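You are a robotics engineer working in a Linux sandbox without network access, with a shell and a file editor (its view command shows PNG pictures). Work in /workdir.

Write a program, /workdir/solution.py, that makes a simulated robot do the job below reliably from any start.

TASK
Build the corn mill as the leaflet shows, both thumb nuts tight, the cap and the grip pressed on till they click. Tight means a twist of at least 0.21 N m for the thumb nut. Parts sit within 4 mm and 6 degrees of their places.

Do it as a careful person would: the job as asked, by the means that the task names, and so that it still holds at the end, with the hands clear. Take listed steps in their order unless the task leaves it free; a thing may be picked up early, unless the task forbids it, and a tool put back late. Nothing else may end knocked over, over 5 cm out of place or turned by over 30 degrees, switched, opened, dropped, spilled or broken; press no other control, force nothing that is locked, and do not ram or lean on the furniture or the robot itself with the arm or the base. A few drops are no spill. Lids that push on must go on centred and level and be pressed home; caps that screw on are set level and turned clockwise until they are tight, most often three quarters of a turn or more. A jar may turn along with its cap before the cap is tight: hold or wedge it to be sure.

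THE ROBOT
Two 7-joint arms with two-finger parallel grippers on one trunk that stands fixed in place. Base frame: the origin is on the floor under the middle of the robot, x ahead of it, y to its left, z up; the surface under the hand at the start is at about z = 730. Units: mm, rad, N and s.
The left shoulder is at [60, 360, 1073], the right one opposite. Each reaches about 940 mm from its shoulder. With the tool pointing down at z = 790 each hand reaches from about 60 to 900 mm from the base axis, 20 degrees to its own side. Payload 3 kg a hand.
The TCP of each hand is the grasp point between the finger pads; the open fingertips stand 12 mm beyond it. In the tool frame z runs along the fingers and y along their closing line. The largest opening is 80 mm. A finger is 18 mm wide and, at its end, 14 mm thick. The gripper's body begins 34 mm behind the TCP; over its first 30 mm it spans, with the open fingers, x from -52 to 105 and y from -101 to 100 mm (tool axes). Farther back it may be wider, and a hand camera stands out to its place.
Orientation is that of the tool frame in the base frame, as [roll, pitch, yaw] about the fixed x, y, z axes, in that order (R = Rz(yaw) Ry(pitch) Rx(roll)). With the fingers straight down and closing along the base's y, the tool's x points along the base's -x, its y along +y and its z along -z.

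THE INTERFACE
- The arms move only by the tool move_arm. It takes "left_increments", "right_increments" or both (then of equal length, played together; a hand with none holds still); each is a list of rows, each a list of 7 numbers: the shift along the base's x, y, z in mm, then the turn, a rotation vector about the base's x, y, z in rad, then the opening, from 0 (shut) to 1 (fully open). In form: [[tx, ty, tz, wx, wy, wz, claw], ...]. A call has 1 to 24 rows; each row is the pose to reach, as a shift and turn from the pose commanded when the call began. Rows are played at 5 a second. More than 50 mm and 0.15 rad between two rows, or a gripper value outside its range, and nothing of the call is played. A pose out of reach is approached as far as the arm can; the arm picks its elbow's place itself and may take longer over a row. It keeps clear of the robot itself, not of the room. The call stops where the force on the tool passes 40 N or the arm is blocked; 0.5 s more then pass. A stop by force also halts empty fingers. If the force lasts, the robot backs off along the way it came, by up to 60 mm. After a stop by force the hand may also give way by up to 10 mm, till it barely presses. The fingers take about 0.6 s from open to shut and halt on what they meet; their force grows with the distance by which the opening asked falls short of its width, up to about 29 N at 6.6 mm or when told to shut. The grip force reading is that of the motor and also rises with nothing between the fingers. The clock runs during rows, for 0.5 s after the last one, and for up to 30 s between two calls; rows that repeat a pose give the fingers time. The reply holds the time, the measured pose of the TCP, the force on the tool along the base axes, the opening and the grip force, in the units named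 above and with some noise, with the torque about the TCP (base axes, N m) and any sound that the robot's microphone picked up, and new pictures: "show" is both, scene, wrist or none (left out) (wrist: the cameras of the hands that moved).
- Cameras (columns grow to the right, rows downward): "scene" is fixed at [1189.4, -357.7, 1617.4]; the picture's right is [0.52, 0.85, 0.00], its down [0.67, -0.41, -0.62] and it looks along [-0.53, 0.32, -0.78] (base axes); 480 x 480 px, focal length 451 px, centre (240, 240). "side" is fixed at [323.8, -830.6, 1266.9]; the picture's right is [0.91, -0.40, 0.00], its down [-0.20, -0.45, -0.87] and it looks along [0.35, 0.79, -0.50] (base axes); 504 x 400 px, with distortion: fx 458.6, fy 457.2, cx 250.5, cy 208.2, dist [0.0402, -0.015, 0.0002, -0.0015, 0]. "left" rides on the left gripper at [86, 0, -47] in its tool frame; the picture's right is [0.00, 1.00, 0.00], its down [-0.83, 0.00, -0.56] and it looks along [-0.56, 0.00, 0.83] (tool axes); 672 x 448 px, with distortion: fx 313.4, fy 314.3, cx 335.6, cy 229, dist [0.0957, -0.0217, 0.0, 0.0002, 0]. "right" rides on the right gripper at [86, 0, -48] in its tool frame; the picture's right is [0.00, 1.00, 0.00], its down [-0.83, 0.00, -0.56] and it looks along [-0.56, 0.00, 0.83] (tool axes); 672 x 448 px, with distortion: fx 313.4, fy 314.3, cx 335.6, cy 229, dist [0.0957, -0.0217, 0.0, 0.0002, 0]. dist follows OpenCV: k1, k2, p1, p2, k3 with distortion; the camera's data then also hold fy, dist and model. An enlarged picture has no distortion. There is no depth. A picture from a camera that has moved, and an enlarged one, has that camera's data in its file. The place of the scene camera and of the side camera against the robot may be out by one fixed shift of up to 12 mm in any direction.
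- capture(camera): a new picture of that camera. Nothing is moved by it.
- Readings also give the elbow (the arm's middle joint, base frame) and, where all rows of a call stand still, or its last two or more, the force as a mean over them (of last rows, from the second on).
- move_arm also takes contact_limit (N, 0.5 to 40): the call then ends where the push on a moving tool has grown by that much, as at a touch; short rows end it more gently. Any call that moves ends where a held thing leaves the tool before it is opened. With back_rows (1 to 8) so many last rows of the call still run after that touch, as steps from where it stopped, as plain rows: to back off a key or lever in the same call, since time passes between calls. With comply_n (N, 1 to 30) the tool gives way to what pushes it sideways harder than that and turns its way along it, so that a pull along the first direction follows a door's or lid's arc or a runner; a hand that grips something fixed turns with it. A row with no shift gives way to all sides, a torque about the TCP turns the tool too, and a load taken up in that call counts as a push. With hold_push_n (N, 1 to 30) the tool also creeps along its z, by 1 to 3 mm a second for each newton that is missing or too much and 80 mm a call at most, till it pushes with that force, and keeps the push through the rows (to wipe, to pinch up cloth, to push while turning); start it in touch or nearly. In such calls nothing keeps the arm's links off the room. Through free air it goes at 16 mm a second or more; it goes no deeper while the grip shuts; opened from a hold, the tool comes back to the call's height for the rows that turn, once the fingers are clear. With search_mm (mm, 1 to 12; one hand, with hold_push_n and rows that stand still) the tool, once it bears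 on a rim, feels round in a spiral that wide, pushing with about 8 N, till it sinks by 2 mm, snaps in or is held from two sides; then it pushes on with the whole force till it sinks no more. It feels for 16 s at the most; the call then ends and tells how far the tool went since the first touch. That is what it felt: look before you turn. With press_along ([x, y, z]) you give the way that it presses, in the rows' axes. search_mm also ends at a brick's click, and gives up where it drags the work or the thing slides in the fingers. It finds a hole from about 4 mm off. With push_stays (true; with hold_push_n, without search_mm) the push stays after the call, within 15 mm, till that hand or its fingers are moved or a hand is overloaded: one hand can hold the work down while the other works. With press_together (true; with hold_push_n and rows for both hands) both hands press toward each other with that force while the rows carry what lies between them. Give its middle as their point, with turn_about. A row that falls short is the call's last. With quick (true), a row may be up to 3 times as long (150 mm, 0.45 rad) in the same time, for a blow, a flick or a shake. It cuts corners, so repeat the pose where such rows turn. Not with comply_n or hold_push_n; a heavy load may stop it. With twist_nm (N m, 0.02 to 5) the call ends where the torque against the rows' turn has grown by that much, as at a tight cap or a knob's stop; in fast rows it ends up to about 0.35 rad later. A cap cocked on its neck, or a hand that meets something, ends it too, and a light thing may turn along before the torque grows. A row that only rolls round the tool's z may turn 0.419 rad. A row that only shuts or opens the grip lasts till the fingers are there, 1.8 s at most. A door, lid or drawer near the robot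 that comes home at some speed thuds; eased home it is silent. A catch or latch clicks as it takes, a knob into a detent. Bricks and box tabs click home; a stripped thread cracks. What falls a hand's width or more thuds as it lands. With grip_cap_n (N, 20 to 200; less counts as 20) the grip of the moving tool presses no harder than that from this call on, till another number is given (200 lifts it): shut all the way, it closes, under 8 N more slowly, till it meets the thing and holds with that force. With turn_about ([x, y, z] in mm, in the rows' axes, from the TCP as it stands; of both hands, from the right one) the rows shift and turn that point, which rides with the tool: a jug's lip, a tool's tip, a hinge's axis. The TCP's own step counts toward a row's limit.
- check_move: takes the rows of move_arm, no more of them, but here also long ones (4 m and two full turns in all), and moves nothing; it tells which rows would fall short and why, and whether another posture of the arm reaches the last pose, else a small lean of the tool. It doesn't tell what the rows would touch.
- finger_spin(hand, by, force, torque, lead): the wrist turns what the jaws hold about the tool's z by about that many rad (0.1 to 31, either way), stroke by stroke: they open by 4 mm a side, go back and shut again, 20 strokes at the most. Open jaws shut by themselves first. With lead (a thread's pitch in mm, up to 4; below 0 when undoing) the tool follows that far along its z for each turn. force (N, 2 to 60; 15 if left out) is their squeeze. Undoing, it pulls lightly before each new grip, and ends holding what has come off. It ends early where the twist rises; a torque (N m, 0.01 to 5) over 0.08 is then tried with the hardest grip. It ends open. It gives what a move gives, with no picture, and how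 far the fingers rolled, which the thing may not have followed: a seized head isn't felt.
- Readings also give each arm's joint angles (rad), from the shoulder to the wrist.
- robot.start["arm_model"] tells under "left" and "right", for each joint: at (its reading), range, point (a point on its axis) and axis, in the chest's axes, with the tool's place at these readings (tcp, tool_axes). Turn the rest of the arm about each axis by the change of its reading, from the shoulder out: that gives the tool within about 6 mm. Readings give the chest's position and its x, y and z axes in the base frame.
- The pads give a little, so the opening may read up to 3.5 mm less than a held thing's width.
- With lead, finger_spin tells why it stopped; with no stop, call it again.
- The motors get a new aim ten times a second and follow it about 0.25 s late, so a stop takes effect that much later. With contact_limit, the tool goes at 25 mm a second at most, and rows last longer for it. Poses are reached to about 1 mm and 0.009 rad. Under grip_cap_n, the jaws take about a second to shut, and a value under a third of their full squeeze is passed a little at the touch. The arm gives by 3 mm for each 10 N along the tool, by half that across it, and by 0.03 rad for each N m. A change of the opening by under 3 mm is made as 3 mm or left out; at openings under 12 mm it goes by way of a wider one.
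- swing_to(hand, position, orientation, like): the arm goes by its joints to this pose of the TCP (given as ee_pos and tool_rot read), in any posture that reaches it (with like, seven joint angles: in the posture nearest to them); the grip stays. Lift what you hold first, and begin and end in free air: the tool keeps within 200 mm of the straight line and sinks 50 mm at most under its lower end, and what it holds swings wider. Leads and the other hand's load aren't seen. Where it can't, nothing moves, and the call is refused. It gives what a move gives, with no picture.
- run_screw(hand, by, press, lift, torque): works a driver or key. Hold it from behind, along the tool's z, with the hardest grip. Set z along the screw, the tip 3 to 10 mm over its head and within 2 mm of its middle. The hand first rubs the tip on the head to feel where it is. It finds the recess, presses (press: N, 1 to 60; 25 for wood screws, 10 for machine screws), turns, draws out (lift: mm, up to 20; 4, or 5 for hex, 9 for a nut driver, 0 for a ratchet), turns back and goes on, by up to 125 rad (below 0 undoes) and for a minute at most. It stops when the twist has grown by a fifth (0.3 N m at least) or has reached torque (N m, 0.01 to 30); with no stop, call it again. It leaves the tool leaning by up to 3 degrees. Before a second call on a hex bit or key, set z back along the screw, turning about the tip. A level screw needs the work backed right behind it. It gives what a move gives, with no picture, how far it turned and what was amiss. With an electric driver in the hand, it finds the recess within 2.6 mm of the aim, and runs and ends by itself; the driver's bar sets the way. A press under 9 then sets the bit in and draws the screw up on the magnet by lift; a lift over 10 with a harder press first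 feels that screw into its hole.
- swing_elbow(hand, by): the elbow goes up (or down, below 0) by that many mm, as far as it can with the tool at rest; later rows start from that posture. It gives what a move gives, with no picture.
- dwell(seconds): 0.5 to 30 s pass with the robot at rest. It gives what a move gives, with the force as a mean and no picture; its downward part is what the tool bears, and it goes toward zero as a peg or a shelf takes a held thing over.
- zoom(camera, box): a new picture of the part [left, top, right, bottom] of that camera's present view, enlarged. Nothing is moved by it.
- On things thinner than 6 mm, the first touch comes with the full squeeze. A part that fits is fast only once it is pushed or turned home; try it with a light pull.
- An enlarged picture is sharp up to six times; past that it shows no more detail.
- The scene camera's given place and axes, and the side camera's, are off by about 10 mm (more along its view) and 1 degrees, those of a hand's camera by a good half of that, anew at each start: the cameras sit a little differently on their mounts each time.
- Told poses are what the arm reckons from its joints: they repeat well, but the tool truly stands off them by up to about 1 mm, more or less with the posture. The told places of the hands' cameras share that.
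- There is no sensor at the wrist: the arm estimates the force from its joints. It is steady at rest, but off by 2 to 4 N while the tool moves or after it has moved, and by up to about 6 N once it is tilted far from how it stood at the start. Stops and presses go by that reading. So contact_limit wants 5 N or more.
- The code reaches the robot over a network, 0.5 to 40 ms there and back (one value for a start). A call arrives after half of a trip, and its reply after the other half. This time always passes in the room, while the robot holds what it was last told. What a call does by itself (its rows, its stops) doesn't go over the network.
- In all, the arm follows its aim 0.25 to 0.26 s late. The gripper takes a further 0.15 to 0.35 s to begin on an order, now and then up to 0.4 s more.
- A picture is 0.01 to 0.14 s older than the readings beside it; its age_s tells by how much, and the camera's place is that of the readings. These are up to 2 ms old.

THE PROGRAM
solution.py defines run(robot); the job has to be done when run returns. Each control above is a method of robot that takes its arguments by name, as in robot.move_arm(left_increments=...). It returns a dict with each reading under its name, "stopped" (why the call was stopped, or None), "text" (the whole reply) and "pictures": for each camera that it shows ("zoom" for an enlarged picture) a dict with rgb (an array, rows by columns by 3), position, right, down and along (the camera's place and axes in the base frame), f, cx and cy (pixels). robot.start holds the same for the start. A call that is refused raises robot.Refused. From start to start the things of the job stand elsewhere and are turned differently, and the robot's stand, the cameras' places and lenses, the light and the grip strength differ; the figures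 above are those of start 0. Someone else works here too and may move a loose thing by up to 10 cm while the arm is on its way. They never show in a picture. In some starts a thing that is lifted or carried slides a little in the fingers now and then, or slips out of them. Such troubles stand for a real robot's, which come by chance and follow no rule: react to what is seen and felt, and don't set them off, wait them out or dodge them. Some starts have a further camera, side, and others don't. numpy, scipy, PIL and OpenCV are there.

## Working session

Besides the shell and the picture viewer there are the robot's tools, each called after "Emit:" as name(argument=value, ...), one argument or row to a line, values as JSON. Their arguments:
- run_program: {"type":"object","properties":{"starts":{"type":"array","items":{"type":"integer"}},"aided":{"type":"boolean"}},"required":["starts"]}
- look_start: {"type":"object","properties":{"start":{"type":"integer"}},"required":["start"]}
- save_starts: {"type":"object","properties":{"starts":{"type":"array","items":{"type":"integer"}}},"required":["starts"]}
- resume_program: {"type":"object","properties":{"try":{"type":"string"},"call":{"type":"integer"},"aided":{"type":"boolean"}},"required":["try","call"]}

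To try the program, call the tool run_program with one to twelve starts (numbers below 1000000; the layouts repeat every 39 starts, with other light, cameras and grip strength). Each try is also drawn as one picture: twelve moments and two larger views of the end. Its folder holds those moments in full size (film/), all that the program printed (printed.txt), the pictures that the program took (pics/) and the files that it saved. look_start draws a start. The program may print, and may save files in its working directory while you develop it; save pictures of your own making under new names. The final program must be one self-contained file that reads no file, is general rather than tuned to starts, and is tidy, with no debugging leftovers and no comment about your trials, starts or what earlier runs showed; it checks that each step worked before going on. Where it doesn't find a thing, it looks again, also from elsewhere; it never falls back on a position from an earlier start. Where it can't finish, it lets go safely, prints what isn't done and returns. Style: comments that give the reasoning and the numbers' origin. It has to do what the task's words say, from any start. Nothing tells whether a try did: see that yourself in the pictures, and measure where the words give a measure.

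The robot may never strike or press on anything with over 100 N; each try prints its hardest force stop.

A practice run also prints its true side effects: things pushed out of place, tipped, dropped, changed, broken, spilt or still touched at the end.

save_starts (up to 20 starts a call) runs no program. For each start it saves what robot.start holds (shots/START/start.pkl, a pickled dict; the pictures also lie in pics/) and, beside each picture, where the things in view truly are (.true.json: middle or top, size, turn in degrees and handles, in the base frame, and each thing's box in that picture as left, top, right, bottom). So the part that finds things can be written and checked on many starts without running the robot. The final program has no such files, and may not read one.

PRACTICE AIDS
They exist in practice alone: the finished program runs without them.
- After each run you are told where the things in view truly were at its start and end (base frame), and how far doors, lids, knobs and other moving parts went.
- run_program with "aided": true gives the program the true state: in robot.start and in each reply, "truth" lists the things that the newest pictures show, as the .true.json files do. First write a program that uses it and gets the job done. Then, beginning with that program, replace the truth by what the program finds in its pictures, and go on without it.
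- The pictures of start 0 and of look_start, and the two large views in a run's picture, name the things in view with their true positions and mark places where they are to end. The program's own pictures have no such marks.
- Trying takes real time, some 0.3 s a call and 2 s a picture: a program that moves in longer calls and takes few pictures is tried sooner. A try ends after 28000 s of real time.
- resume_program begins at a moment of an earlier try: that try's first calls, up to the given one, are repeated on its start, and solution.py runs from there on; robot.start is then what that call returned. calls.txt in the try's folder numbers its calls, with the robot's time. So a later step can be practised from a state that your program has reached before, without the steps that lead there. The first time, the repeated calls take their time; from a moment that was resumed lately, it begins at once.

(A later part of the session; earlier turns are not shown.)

View /workdir/m1.png

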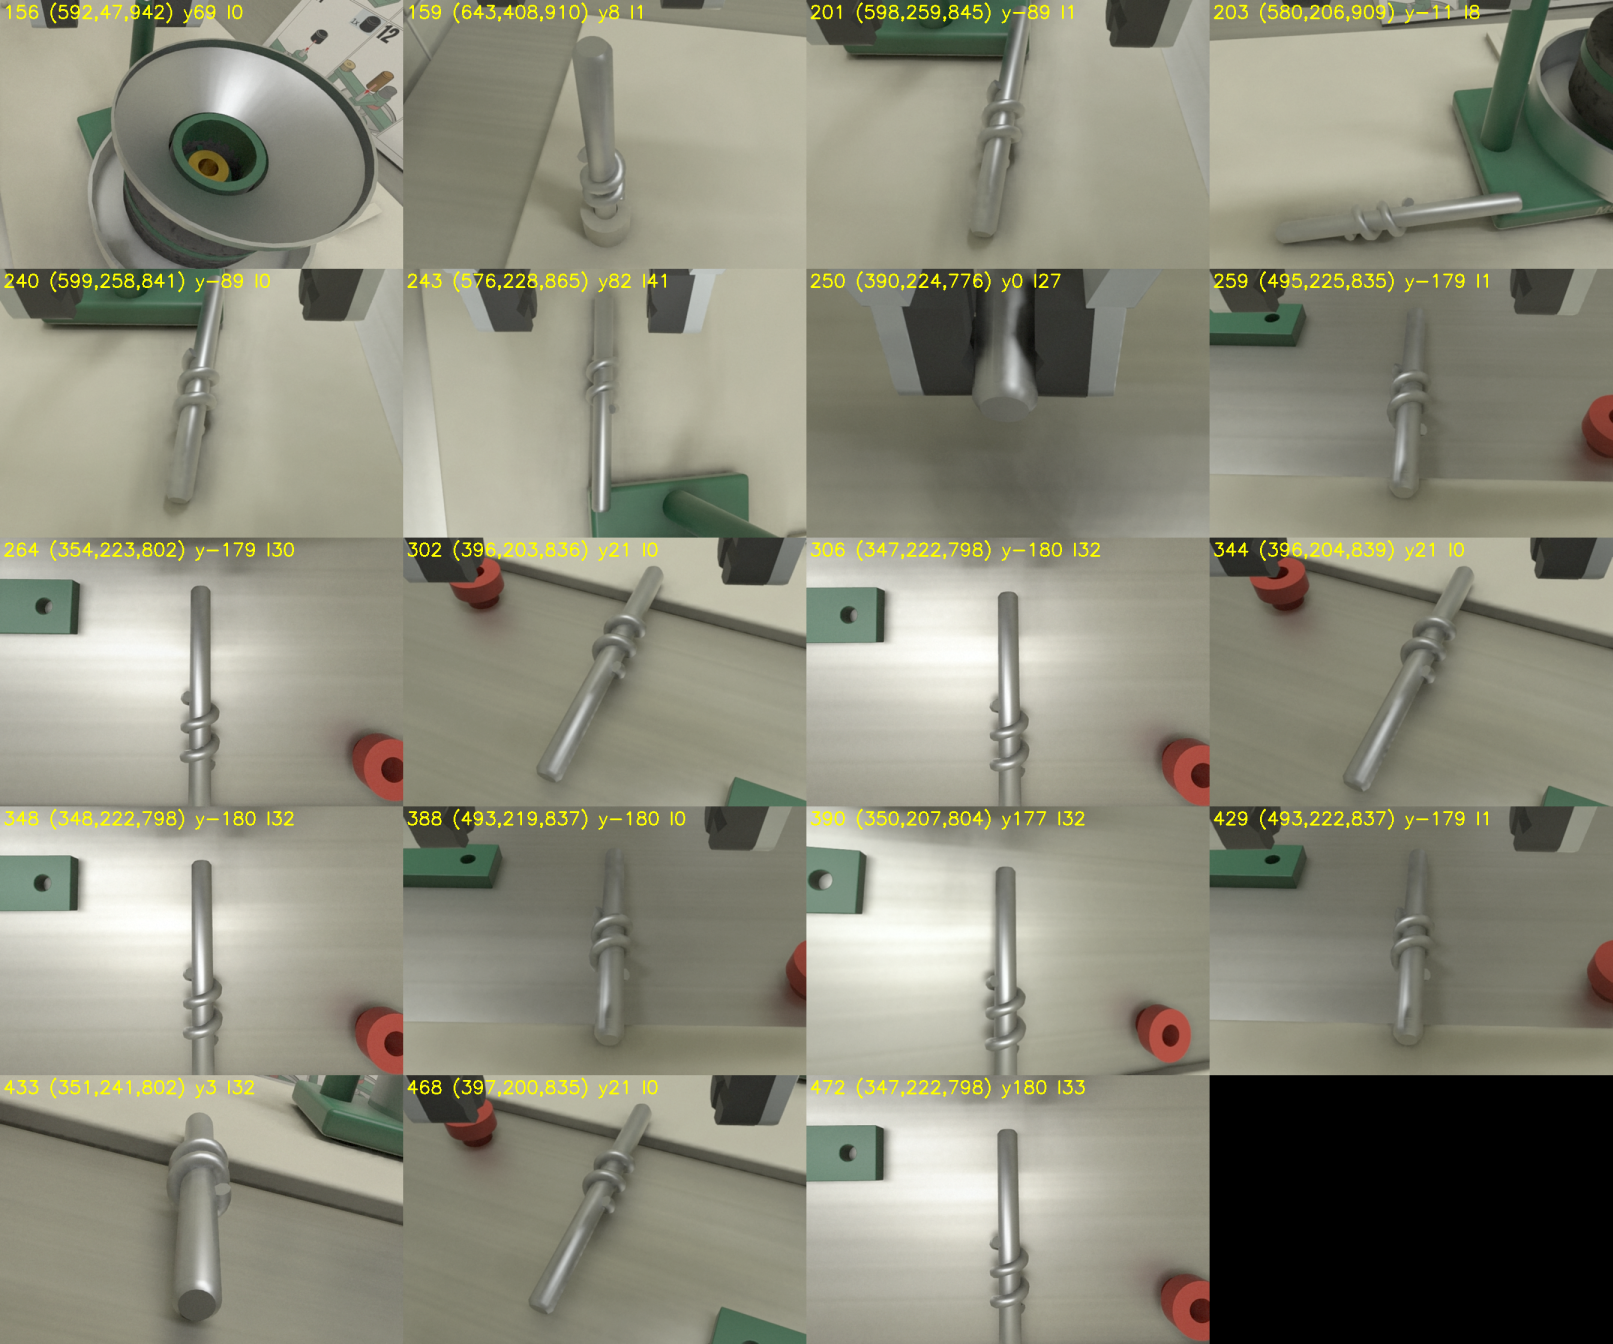

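View /workdir/m2.png

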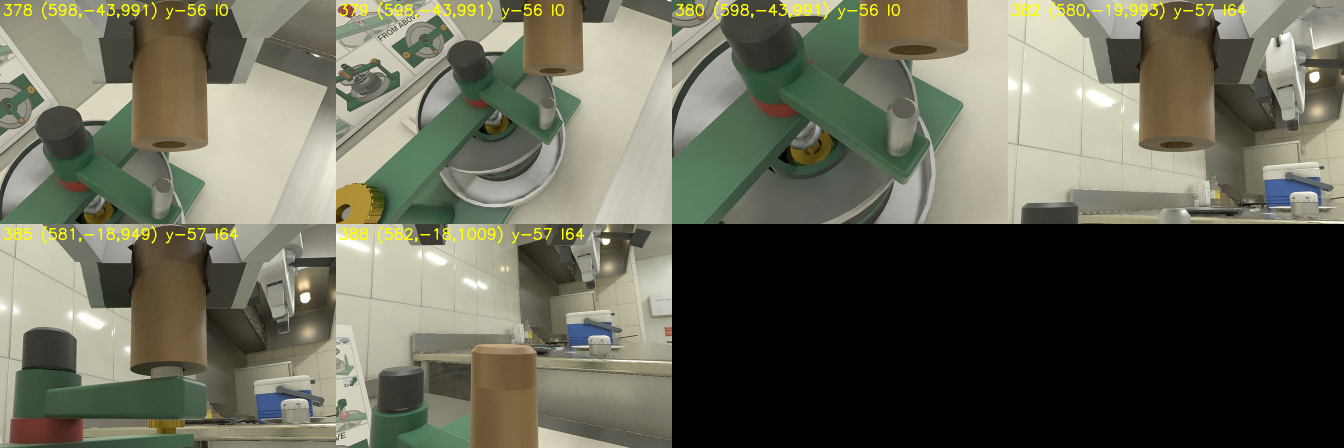

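View /workdir/runs/040_start562/film.png

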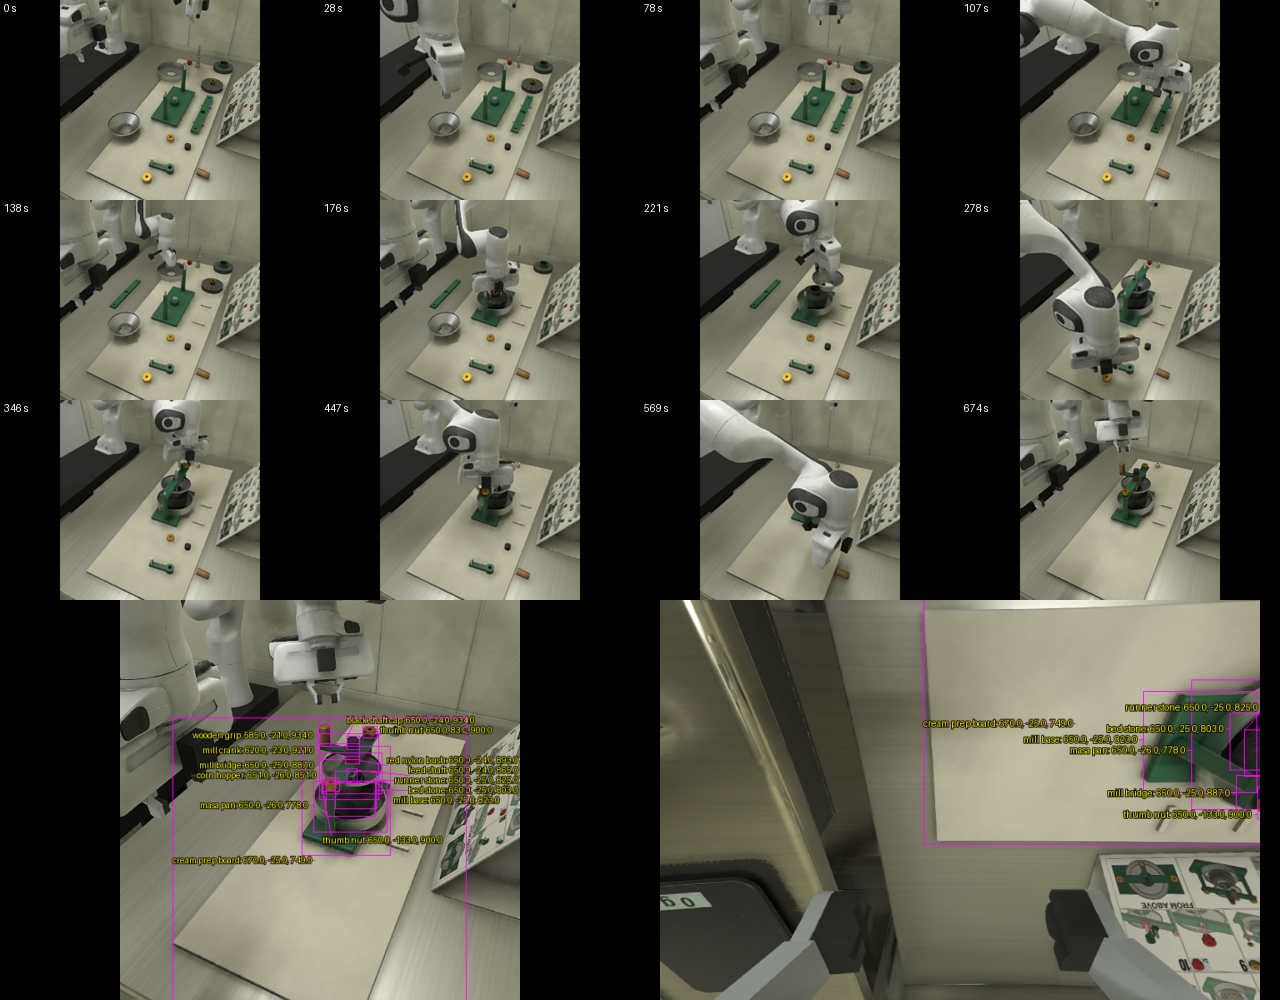

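```bash
cd /workdir; wc -l src/*; cat src/f_arm.py
```

```text
   104 src/a_head.py
   161 src/b_shapes.py
    65 src/c_parts.py
   148 src/d_view.py
   170 src/e_fit.py
   207 src/f_arm.py
   323 src/g_world.py
   246 src/h_plan.py
   740 src/i_build.py
  2164 total
# ----------------------------------------------------------------------------------------------
# The arms
# ----------------------------------------------------------------------------------------------

class Trouble(Exception):
    """A step went otherwise than planned and has to be begun again."""


class Arm:
    def __init__(self, robot, side):
        self.robot, self.side = robot, side
        self.sign = 1 if side == "left" else -1
        start, model = robot.start, robot.start["arm_model"][side]
        chest = pose(start["chest position"], np.array(start["chest axes"], float).T)
        self.points = apply(chest, model["point"])
        self.axes = unit(model["axis"]) @ chest[:3, :3].T
        self.q_model, self.limits = np.array(model["at"]), np.array(model["range"])
        self.tool_model = chest @ pose(model["tcp"], np.array(model["tool_axes"], float).T)
        self.shoulder = self.points[0]
        self.home = pose((580, self.sign * 330, 1080), DOWN)  # high up; nearer in, the elbow would swing back and out
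        self.mount, self.white = np.eye(4), None  # of the hand camera; both come from the survey
        self.held = self.hold = None  # the name of the part in the fingers and its pose in the tool frame
        self.held_width, self.clicks = 0.0, 0
        self.read(start)
        self.opening = min(self.gap, 80.0)
        self.lens = self.view(start["pictures"][side])

    def read(self, reply):
        side = self.side
        self.T = pose(reply[side + "_ee_pos"], Rotation.from_euler("xyz", reply[side + "_tool_rot"]).as_matrix())
        self.p = self.T[:3, 3]
        self.q = np.array(reply[side + "_joint angles"])
        self.gap, self.squeeze = reply[side + "_finger_gap"], reply[side + "_gripper_force"]
        self.clicks += bool(re.search("heard:.*(snap|click)", reply.get("text", "")))
        if self.held and (self.gap < 0.4 * self.held_width or "left the tool" in (reply["stopped"] or "")):
            name, self.held = self.held, None
            raise Trouble(f"the {name} slipped out of the fingers")
        return reply

    # Kinematics

    def forward(self, q):
        """The tool's pose, and a point and the direction of each joint's axis."""
        T, points, axes = np.eye(4), [], []
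        for point, axis, turn in zip(self.points, self.axes, q - self.q_model):
            points.append(apply(T, point))
            axes.append(T[:3, :3] @ axis)
            R = rot(axis * turn)
            T = T @ pose(point - R @ point, R)
        return T @ self.tool_model, np.array(points), np.array(axes)

    def azimuth(self, p):
        return np.arctan2(p[1] - self.shoulder[1], p[0] - self.shoulder[0])

    def middle_yaw(self, p):
        """The tool's yaw at a place with the last joint in the middle of its range."""
        return self.azimuth(p) + self.sign * self.limits[6].mean()

    def wrist_yaw(self, yaw, p, within=np.pi):
        """Yaw unwrapped into the last joint's range."""
        return self.middle_yaw(p) + np.clip(wrap(yaw - self.middle_yaw(p)), -within, within)

    def upright(self, T):
        """A tool pose without its lean, and with the last joint well off its limits."""
        return pose(T[:3, 3], tool_axes(self.wrist_yaw(yaw_and_lean(T[:3, :3])[0], T[:3, 3], 2.5)))

    def within_reach(self, T):
        """A tool pose, drawn in toward the shoulder if the arm would be stretched there. By the arm's model, the
        wrist is 207 mm behind the TCP, 88 mm beside the tool's axis, and 719 mm from the shoulder at the most."""
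        wrist = apply(T, (0, 0, -207)) - self.shoulder
        wrist -= 88 * unit(wrist - (wrist @ T[:3, 2]) * T[:3, 2])
        beyond = np.hypot(*wrist[:2]) - np.sqrt(max(716 ** 2 - wrist[2] ** 2, 0))
        return shifted(T, -unit(wrist * (1, 1, 0)) * max(beyond, 0))

    def solve(self, T):
        """Joint angles for a tool pose with the elbow up and all joints off their limits, or None."""
        p = T[:3, 3]
        yaw = self.wrist_yaw(yaw_and_lean(T[:3, :3])[0], p)
        q = np.array([-self.sign * self.azimuth(p), 0.5, 0, 1.7, 0, 0.95, self.sign * (yaw - self.azimuth(p))])
        for _ in range(25):
            # The third joint stays at zero, which keeps the elbow in the arm's own plane.
            q, error = self.approach(q, T, [0, 1, 3, 4, 5, 6])
            if error < 2e-3:
                inside = (q > self.limits[:, 0] + 0.2) & (q < self.limits[:, 1] - 0.2)
                return q if inside.all() and q[3] > 0.55 else None  # the arm is straight at 0.47
        return None

    def approach(self, q, T, free):
        """The least change of the free joints that brings the tool nearer to T, and how far off it was."""
        now, points, axes = self.forward(q)
        error = np.r_[(T[:3, 3] - now[:3, 3]) / 300, rotvec(T[:3, :3] @ now[:3, :3].T)]
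        J = np.c_[np.cross(axes, now[:3, 3] - points) / 300, axes].T[:, free]
        q = q.copy()
        q[free] += np.clip(J.T @ np.linalg.solve(J @ J.T + 3e-4 * np.eye(6), error), -0.4, 0.4)
        return q, np.linalg.norm(error)

    def postures(self, poses):
        """The joint angles that the arm will have along a path. It always takes the least joint
        motion, so its elbow drifts sideways when the wrist turns."""
        q = self.q
        for T in poses:
            for _ in range(2):
                q, _ = self.approach(q, T, list(range(7)))
            yield q

    def links(self, q):
        """The elbow, the forearm and the wrist as balls: their middles and radii. Toward the wrist the forearm
        swerves to the side of the other arm, and it ends 130 mm from its own axis there."""
        _, joints, axes = self.forward(q)
        along, inward, radii = np.array([(0, 0, 100), (0.2, 0, 82), (0.4, 0, 66), (0.6, 0, 60), (0.8, 0, 56),
                                         (0.6, 50, 48), (0.8, 70, 48), (1, 0, 48), (1, 35, 50), (1, 80, 52)]).T
        return joints[3] + np.outer(along, joints[4] - joints[3]) - self.sign * np.outer(inward, axes[5]), radii

    def elbow_offset(self, q):
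        """How far the elbow is out of the vertical plane through the shoulder and the wrist."""
        joints = self.forward(q)[1] - self.shoulder
        return abs(joints[3] @ unit(np.cross(UP, joints[4])))

    # Motion

    def send(self, rows, **options):
        """Plays rows of (shift, turn, opening in mm). Returns the reply."""
        rows = [[float(v) for v in (*shift, *turn, opening / 80)] for shift, turn, opening in rows]
        return self.read(self.robot.move_arm(**{self.side + "_increments": rows}, **options))

    def play(self, poses, **options):
        """Plays tool poses as rows. They count from the measured pose, so repeating a move corrects it."""
        rows = [(T[:3, 3] - self.p, rotvec(T[:3, :3] @ self.T[:3, :3].T), self.opening) for T in poses]
        return self.send(rows, **options)

    def path(self, *goals, step=45.0):
        """Poses through the goals in straight lines; the wrist turns the way that its range allows."""
        poses, p0, (yaw0, lean0) = [], self.p, yaw_and_lean(self.T[:3, :3])
        by_joint = self.azimuth(p0) + self.sign * self.q[6]
        yaw0 = by_joint + wrap(yaw0 - by_joint)
        for T in goals:
            p1, (yaw1, lean1) = T[:3, 3], yaw_and_lean(T[:3, :3])
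            slight = abs(wrap(yaw1 - yaw0)) < 0.4 and abs(self.azimuth(p1) - self.azimuth(p0)) < 0.25
            yaw1 = yaw0 + wrap(yaw1 - yaw0) if slight else self.wrist_yaw(yaw1, p1)
            turn = np.hypot(yaw1 - yaw0, np.linalg.norm(lean1 - lean0)) + 0.5 * abs(yaw1 - yaw0) * np.linalg.norm(lean1)
            count = int(max(np.linalg.norm(p1 - p0) / step, turn / 0.13) + 0.999)
            poses += [pose(p0 + s * (p1 - p0), tool_axes(yaw0 + s * (yaw1 - yaw0), lean0 + s * (lean1 - lean0)))
                      for s in (k / count for k in range(1, count + 1))]
            p0, yaw0, lean0 = p1, yaw1, lean1
        return poses or [goals[-1]]

    def move(self, *goals, step=45.0, rest=0, **options):
        """Goes through the goals and rests there for so many rows; returns why it stopped, or None."""
        poses = self.path(*goals, step=step)
        for first in range(0, len(poses), 18):
            batch = self.path(*poses[first:first + 18], step=48.0)[:22]
            reply = self.play(batch + batch[-1:] * rest * (first + 18 >= len(poses)), **options)
            if reply["stopped"]:
                return reply["stopped"]
            missed = inv(self.T) @ batch[-1]
            if np.linalg.norm(missed[:3, 3]) > 20 or np.linalg.norm(rotvec(missed[:3, :3])) > 0.15:
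                return f"the {self.side} arm falls short"
        return None

    def roll(self, angle, opening, sink=0.0, **options):
        """Opens or shuts the fingers, sinks, and turns the upright tool on the spot; returns why it stopped, or None.
        These rows count from the commanded pose: corrections would pile up while the fingers hold something fixed."""
        self.opening, count = opening, int(abs(angle) / 0.41) + 1  # a row that only rolls may turn 0.419 rad
        rows = [(-sink * UP, angle * k / count * UP, opening) for k in range(not sink, count + 1)]
        return self.send([(0 * UP, 0 * UP, opening)] + rows, **options)["stopped"]

    def straighten(self):
        """Brings the elbow back into the arm's own plane. Raising it does that with the tool at rest, but
        not while the upper arm stands upright or leans back; then the arm goes by its joints."""
        angles, q = Rotation.from_matrix(self.T[:3, :3]).as_euler("xyz"), self.solve(self.T)
        with contextlib.suppress(self.robot.Refused):
            if q is not None and self.q[1] < 0.35:
                self.read(self.robot.swing_to(hand=self.side, position=self.p.tolist(), orientation=angles.tolist(),
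                                              like=q.tolist()))
                return
        self.read(self.robot.swing_elbow(hand=self.side, by=150))

    def set_opening(self, opening, **options):
        self.opening = float(np.clip(opening, 0, 80))
        return self.play([self.T], **options)

    # Pictures

    def view(self, picture):
        return View(picture, self.mount, self.white, self.gap)

    def lens_at(self, T):
        """The camera as it would stand with the tool at T, for working out what it sees."""
        self.lens.told, self.lens.gap = T @ CAMERA, self.gap
        self.lens.set_mount(self.mount)
        return self.lens

    def capture(self):
        return self.view(self.robot.capture(camera=self.side)["pictures"][self.side])

    def zoom(self, points, margin=0.0):
        """An enlarged picture that holds the points, with a margin in mm round them."""
        lens = self.lens_at(self.T)
        pixels = lens.project(np.asarray(points, float))
        pixels = np.clip(pixels, 0, lens.size)
        half = (pixels.max(0) - pixels.min(0)) / 2 + margin * lens.scale(np.mean(points, axis=0))
        half = np.clip((half / lens.size).max(), 1 / 12, 0.499) * lens.size  # sharp up to six times
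        middle = np.clip((pixels.max(0) + pixels.min(0)) / 2, half + 0.01, lens.size - half - 0.01)
        box = [float(v) for v in (*(middle - half), *(middle + half))]
        return self.view(self.robot.zoom(camera=self.side, box=box)["pictures"]["zoom"])
```

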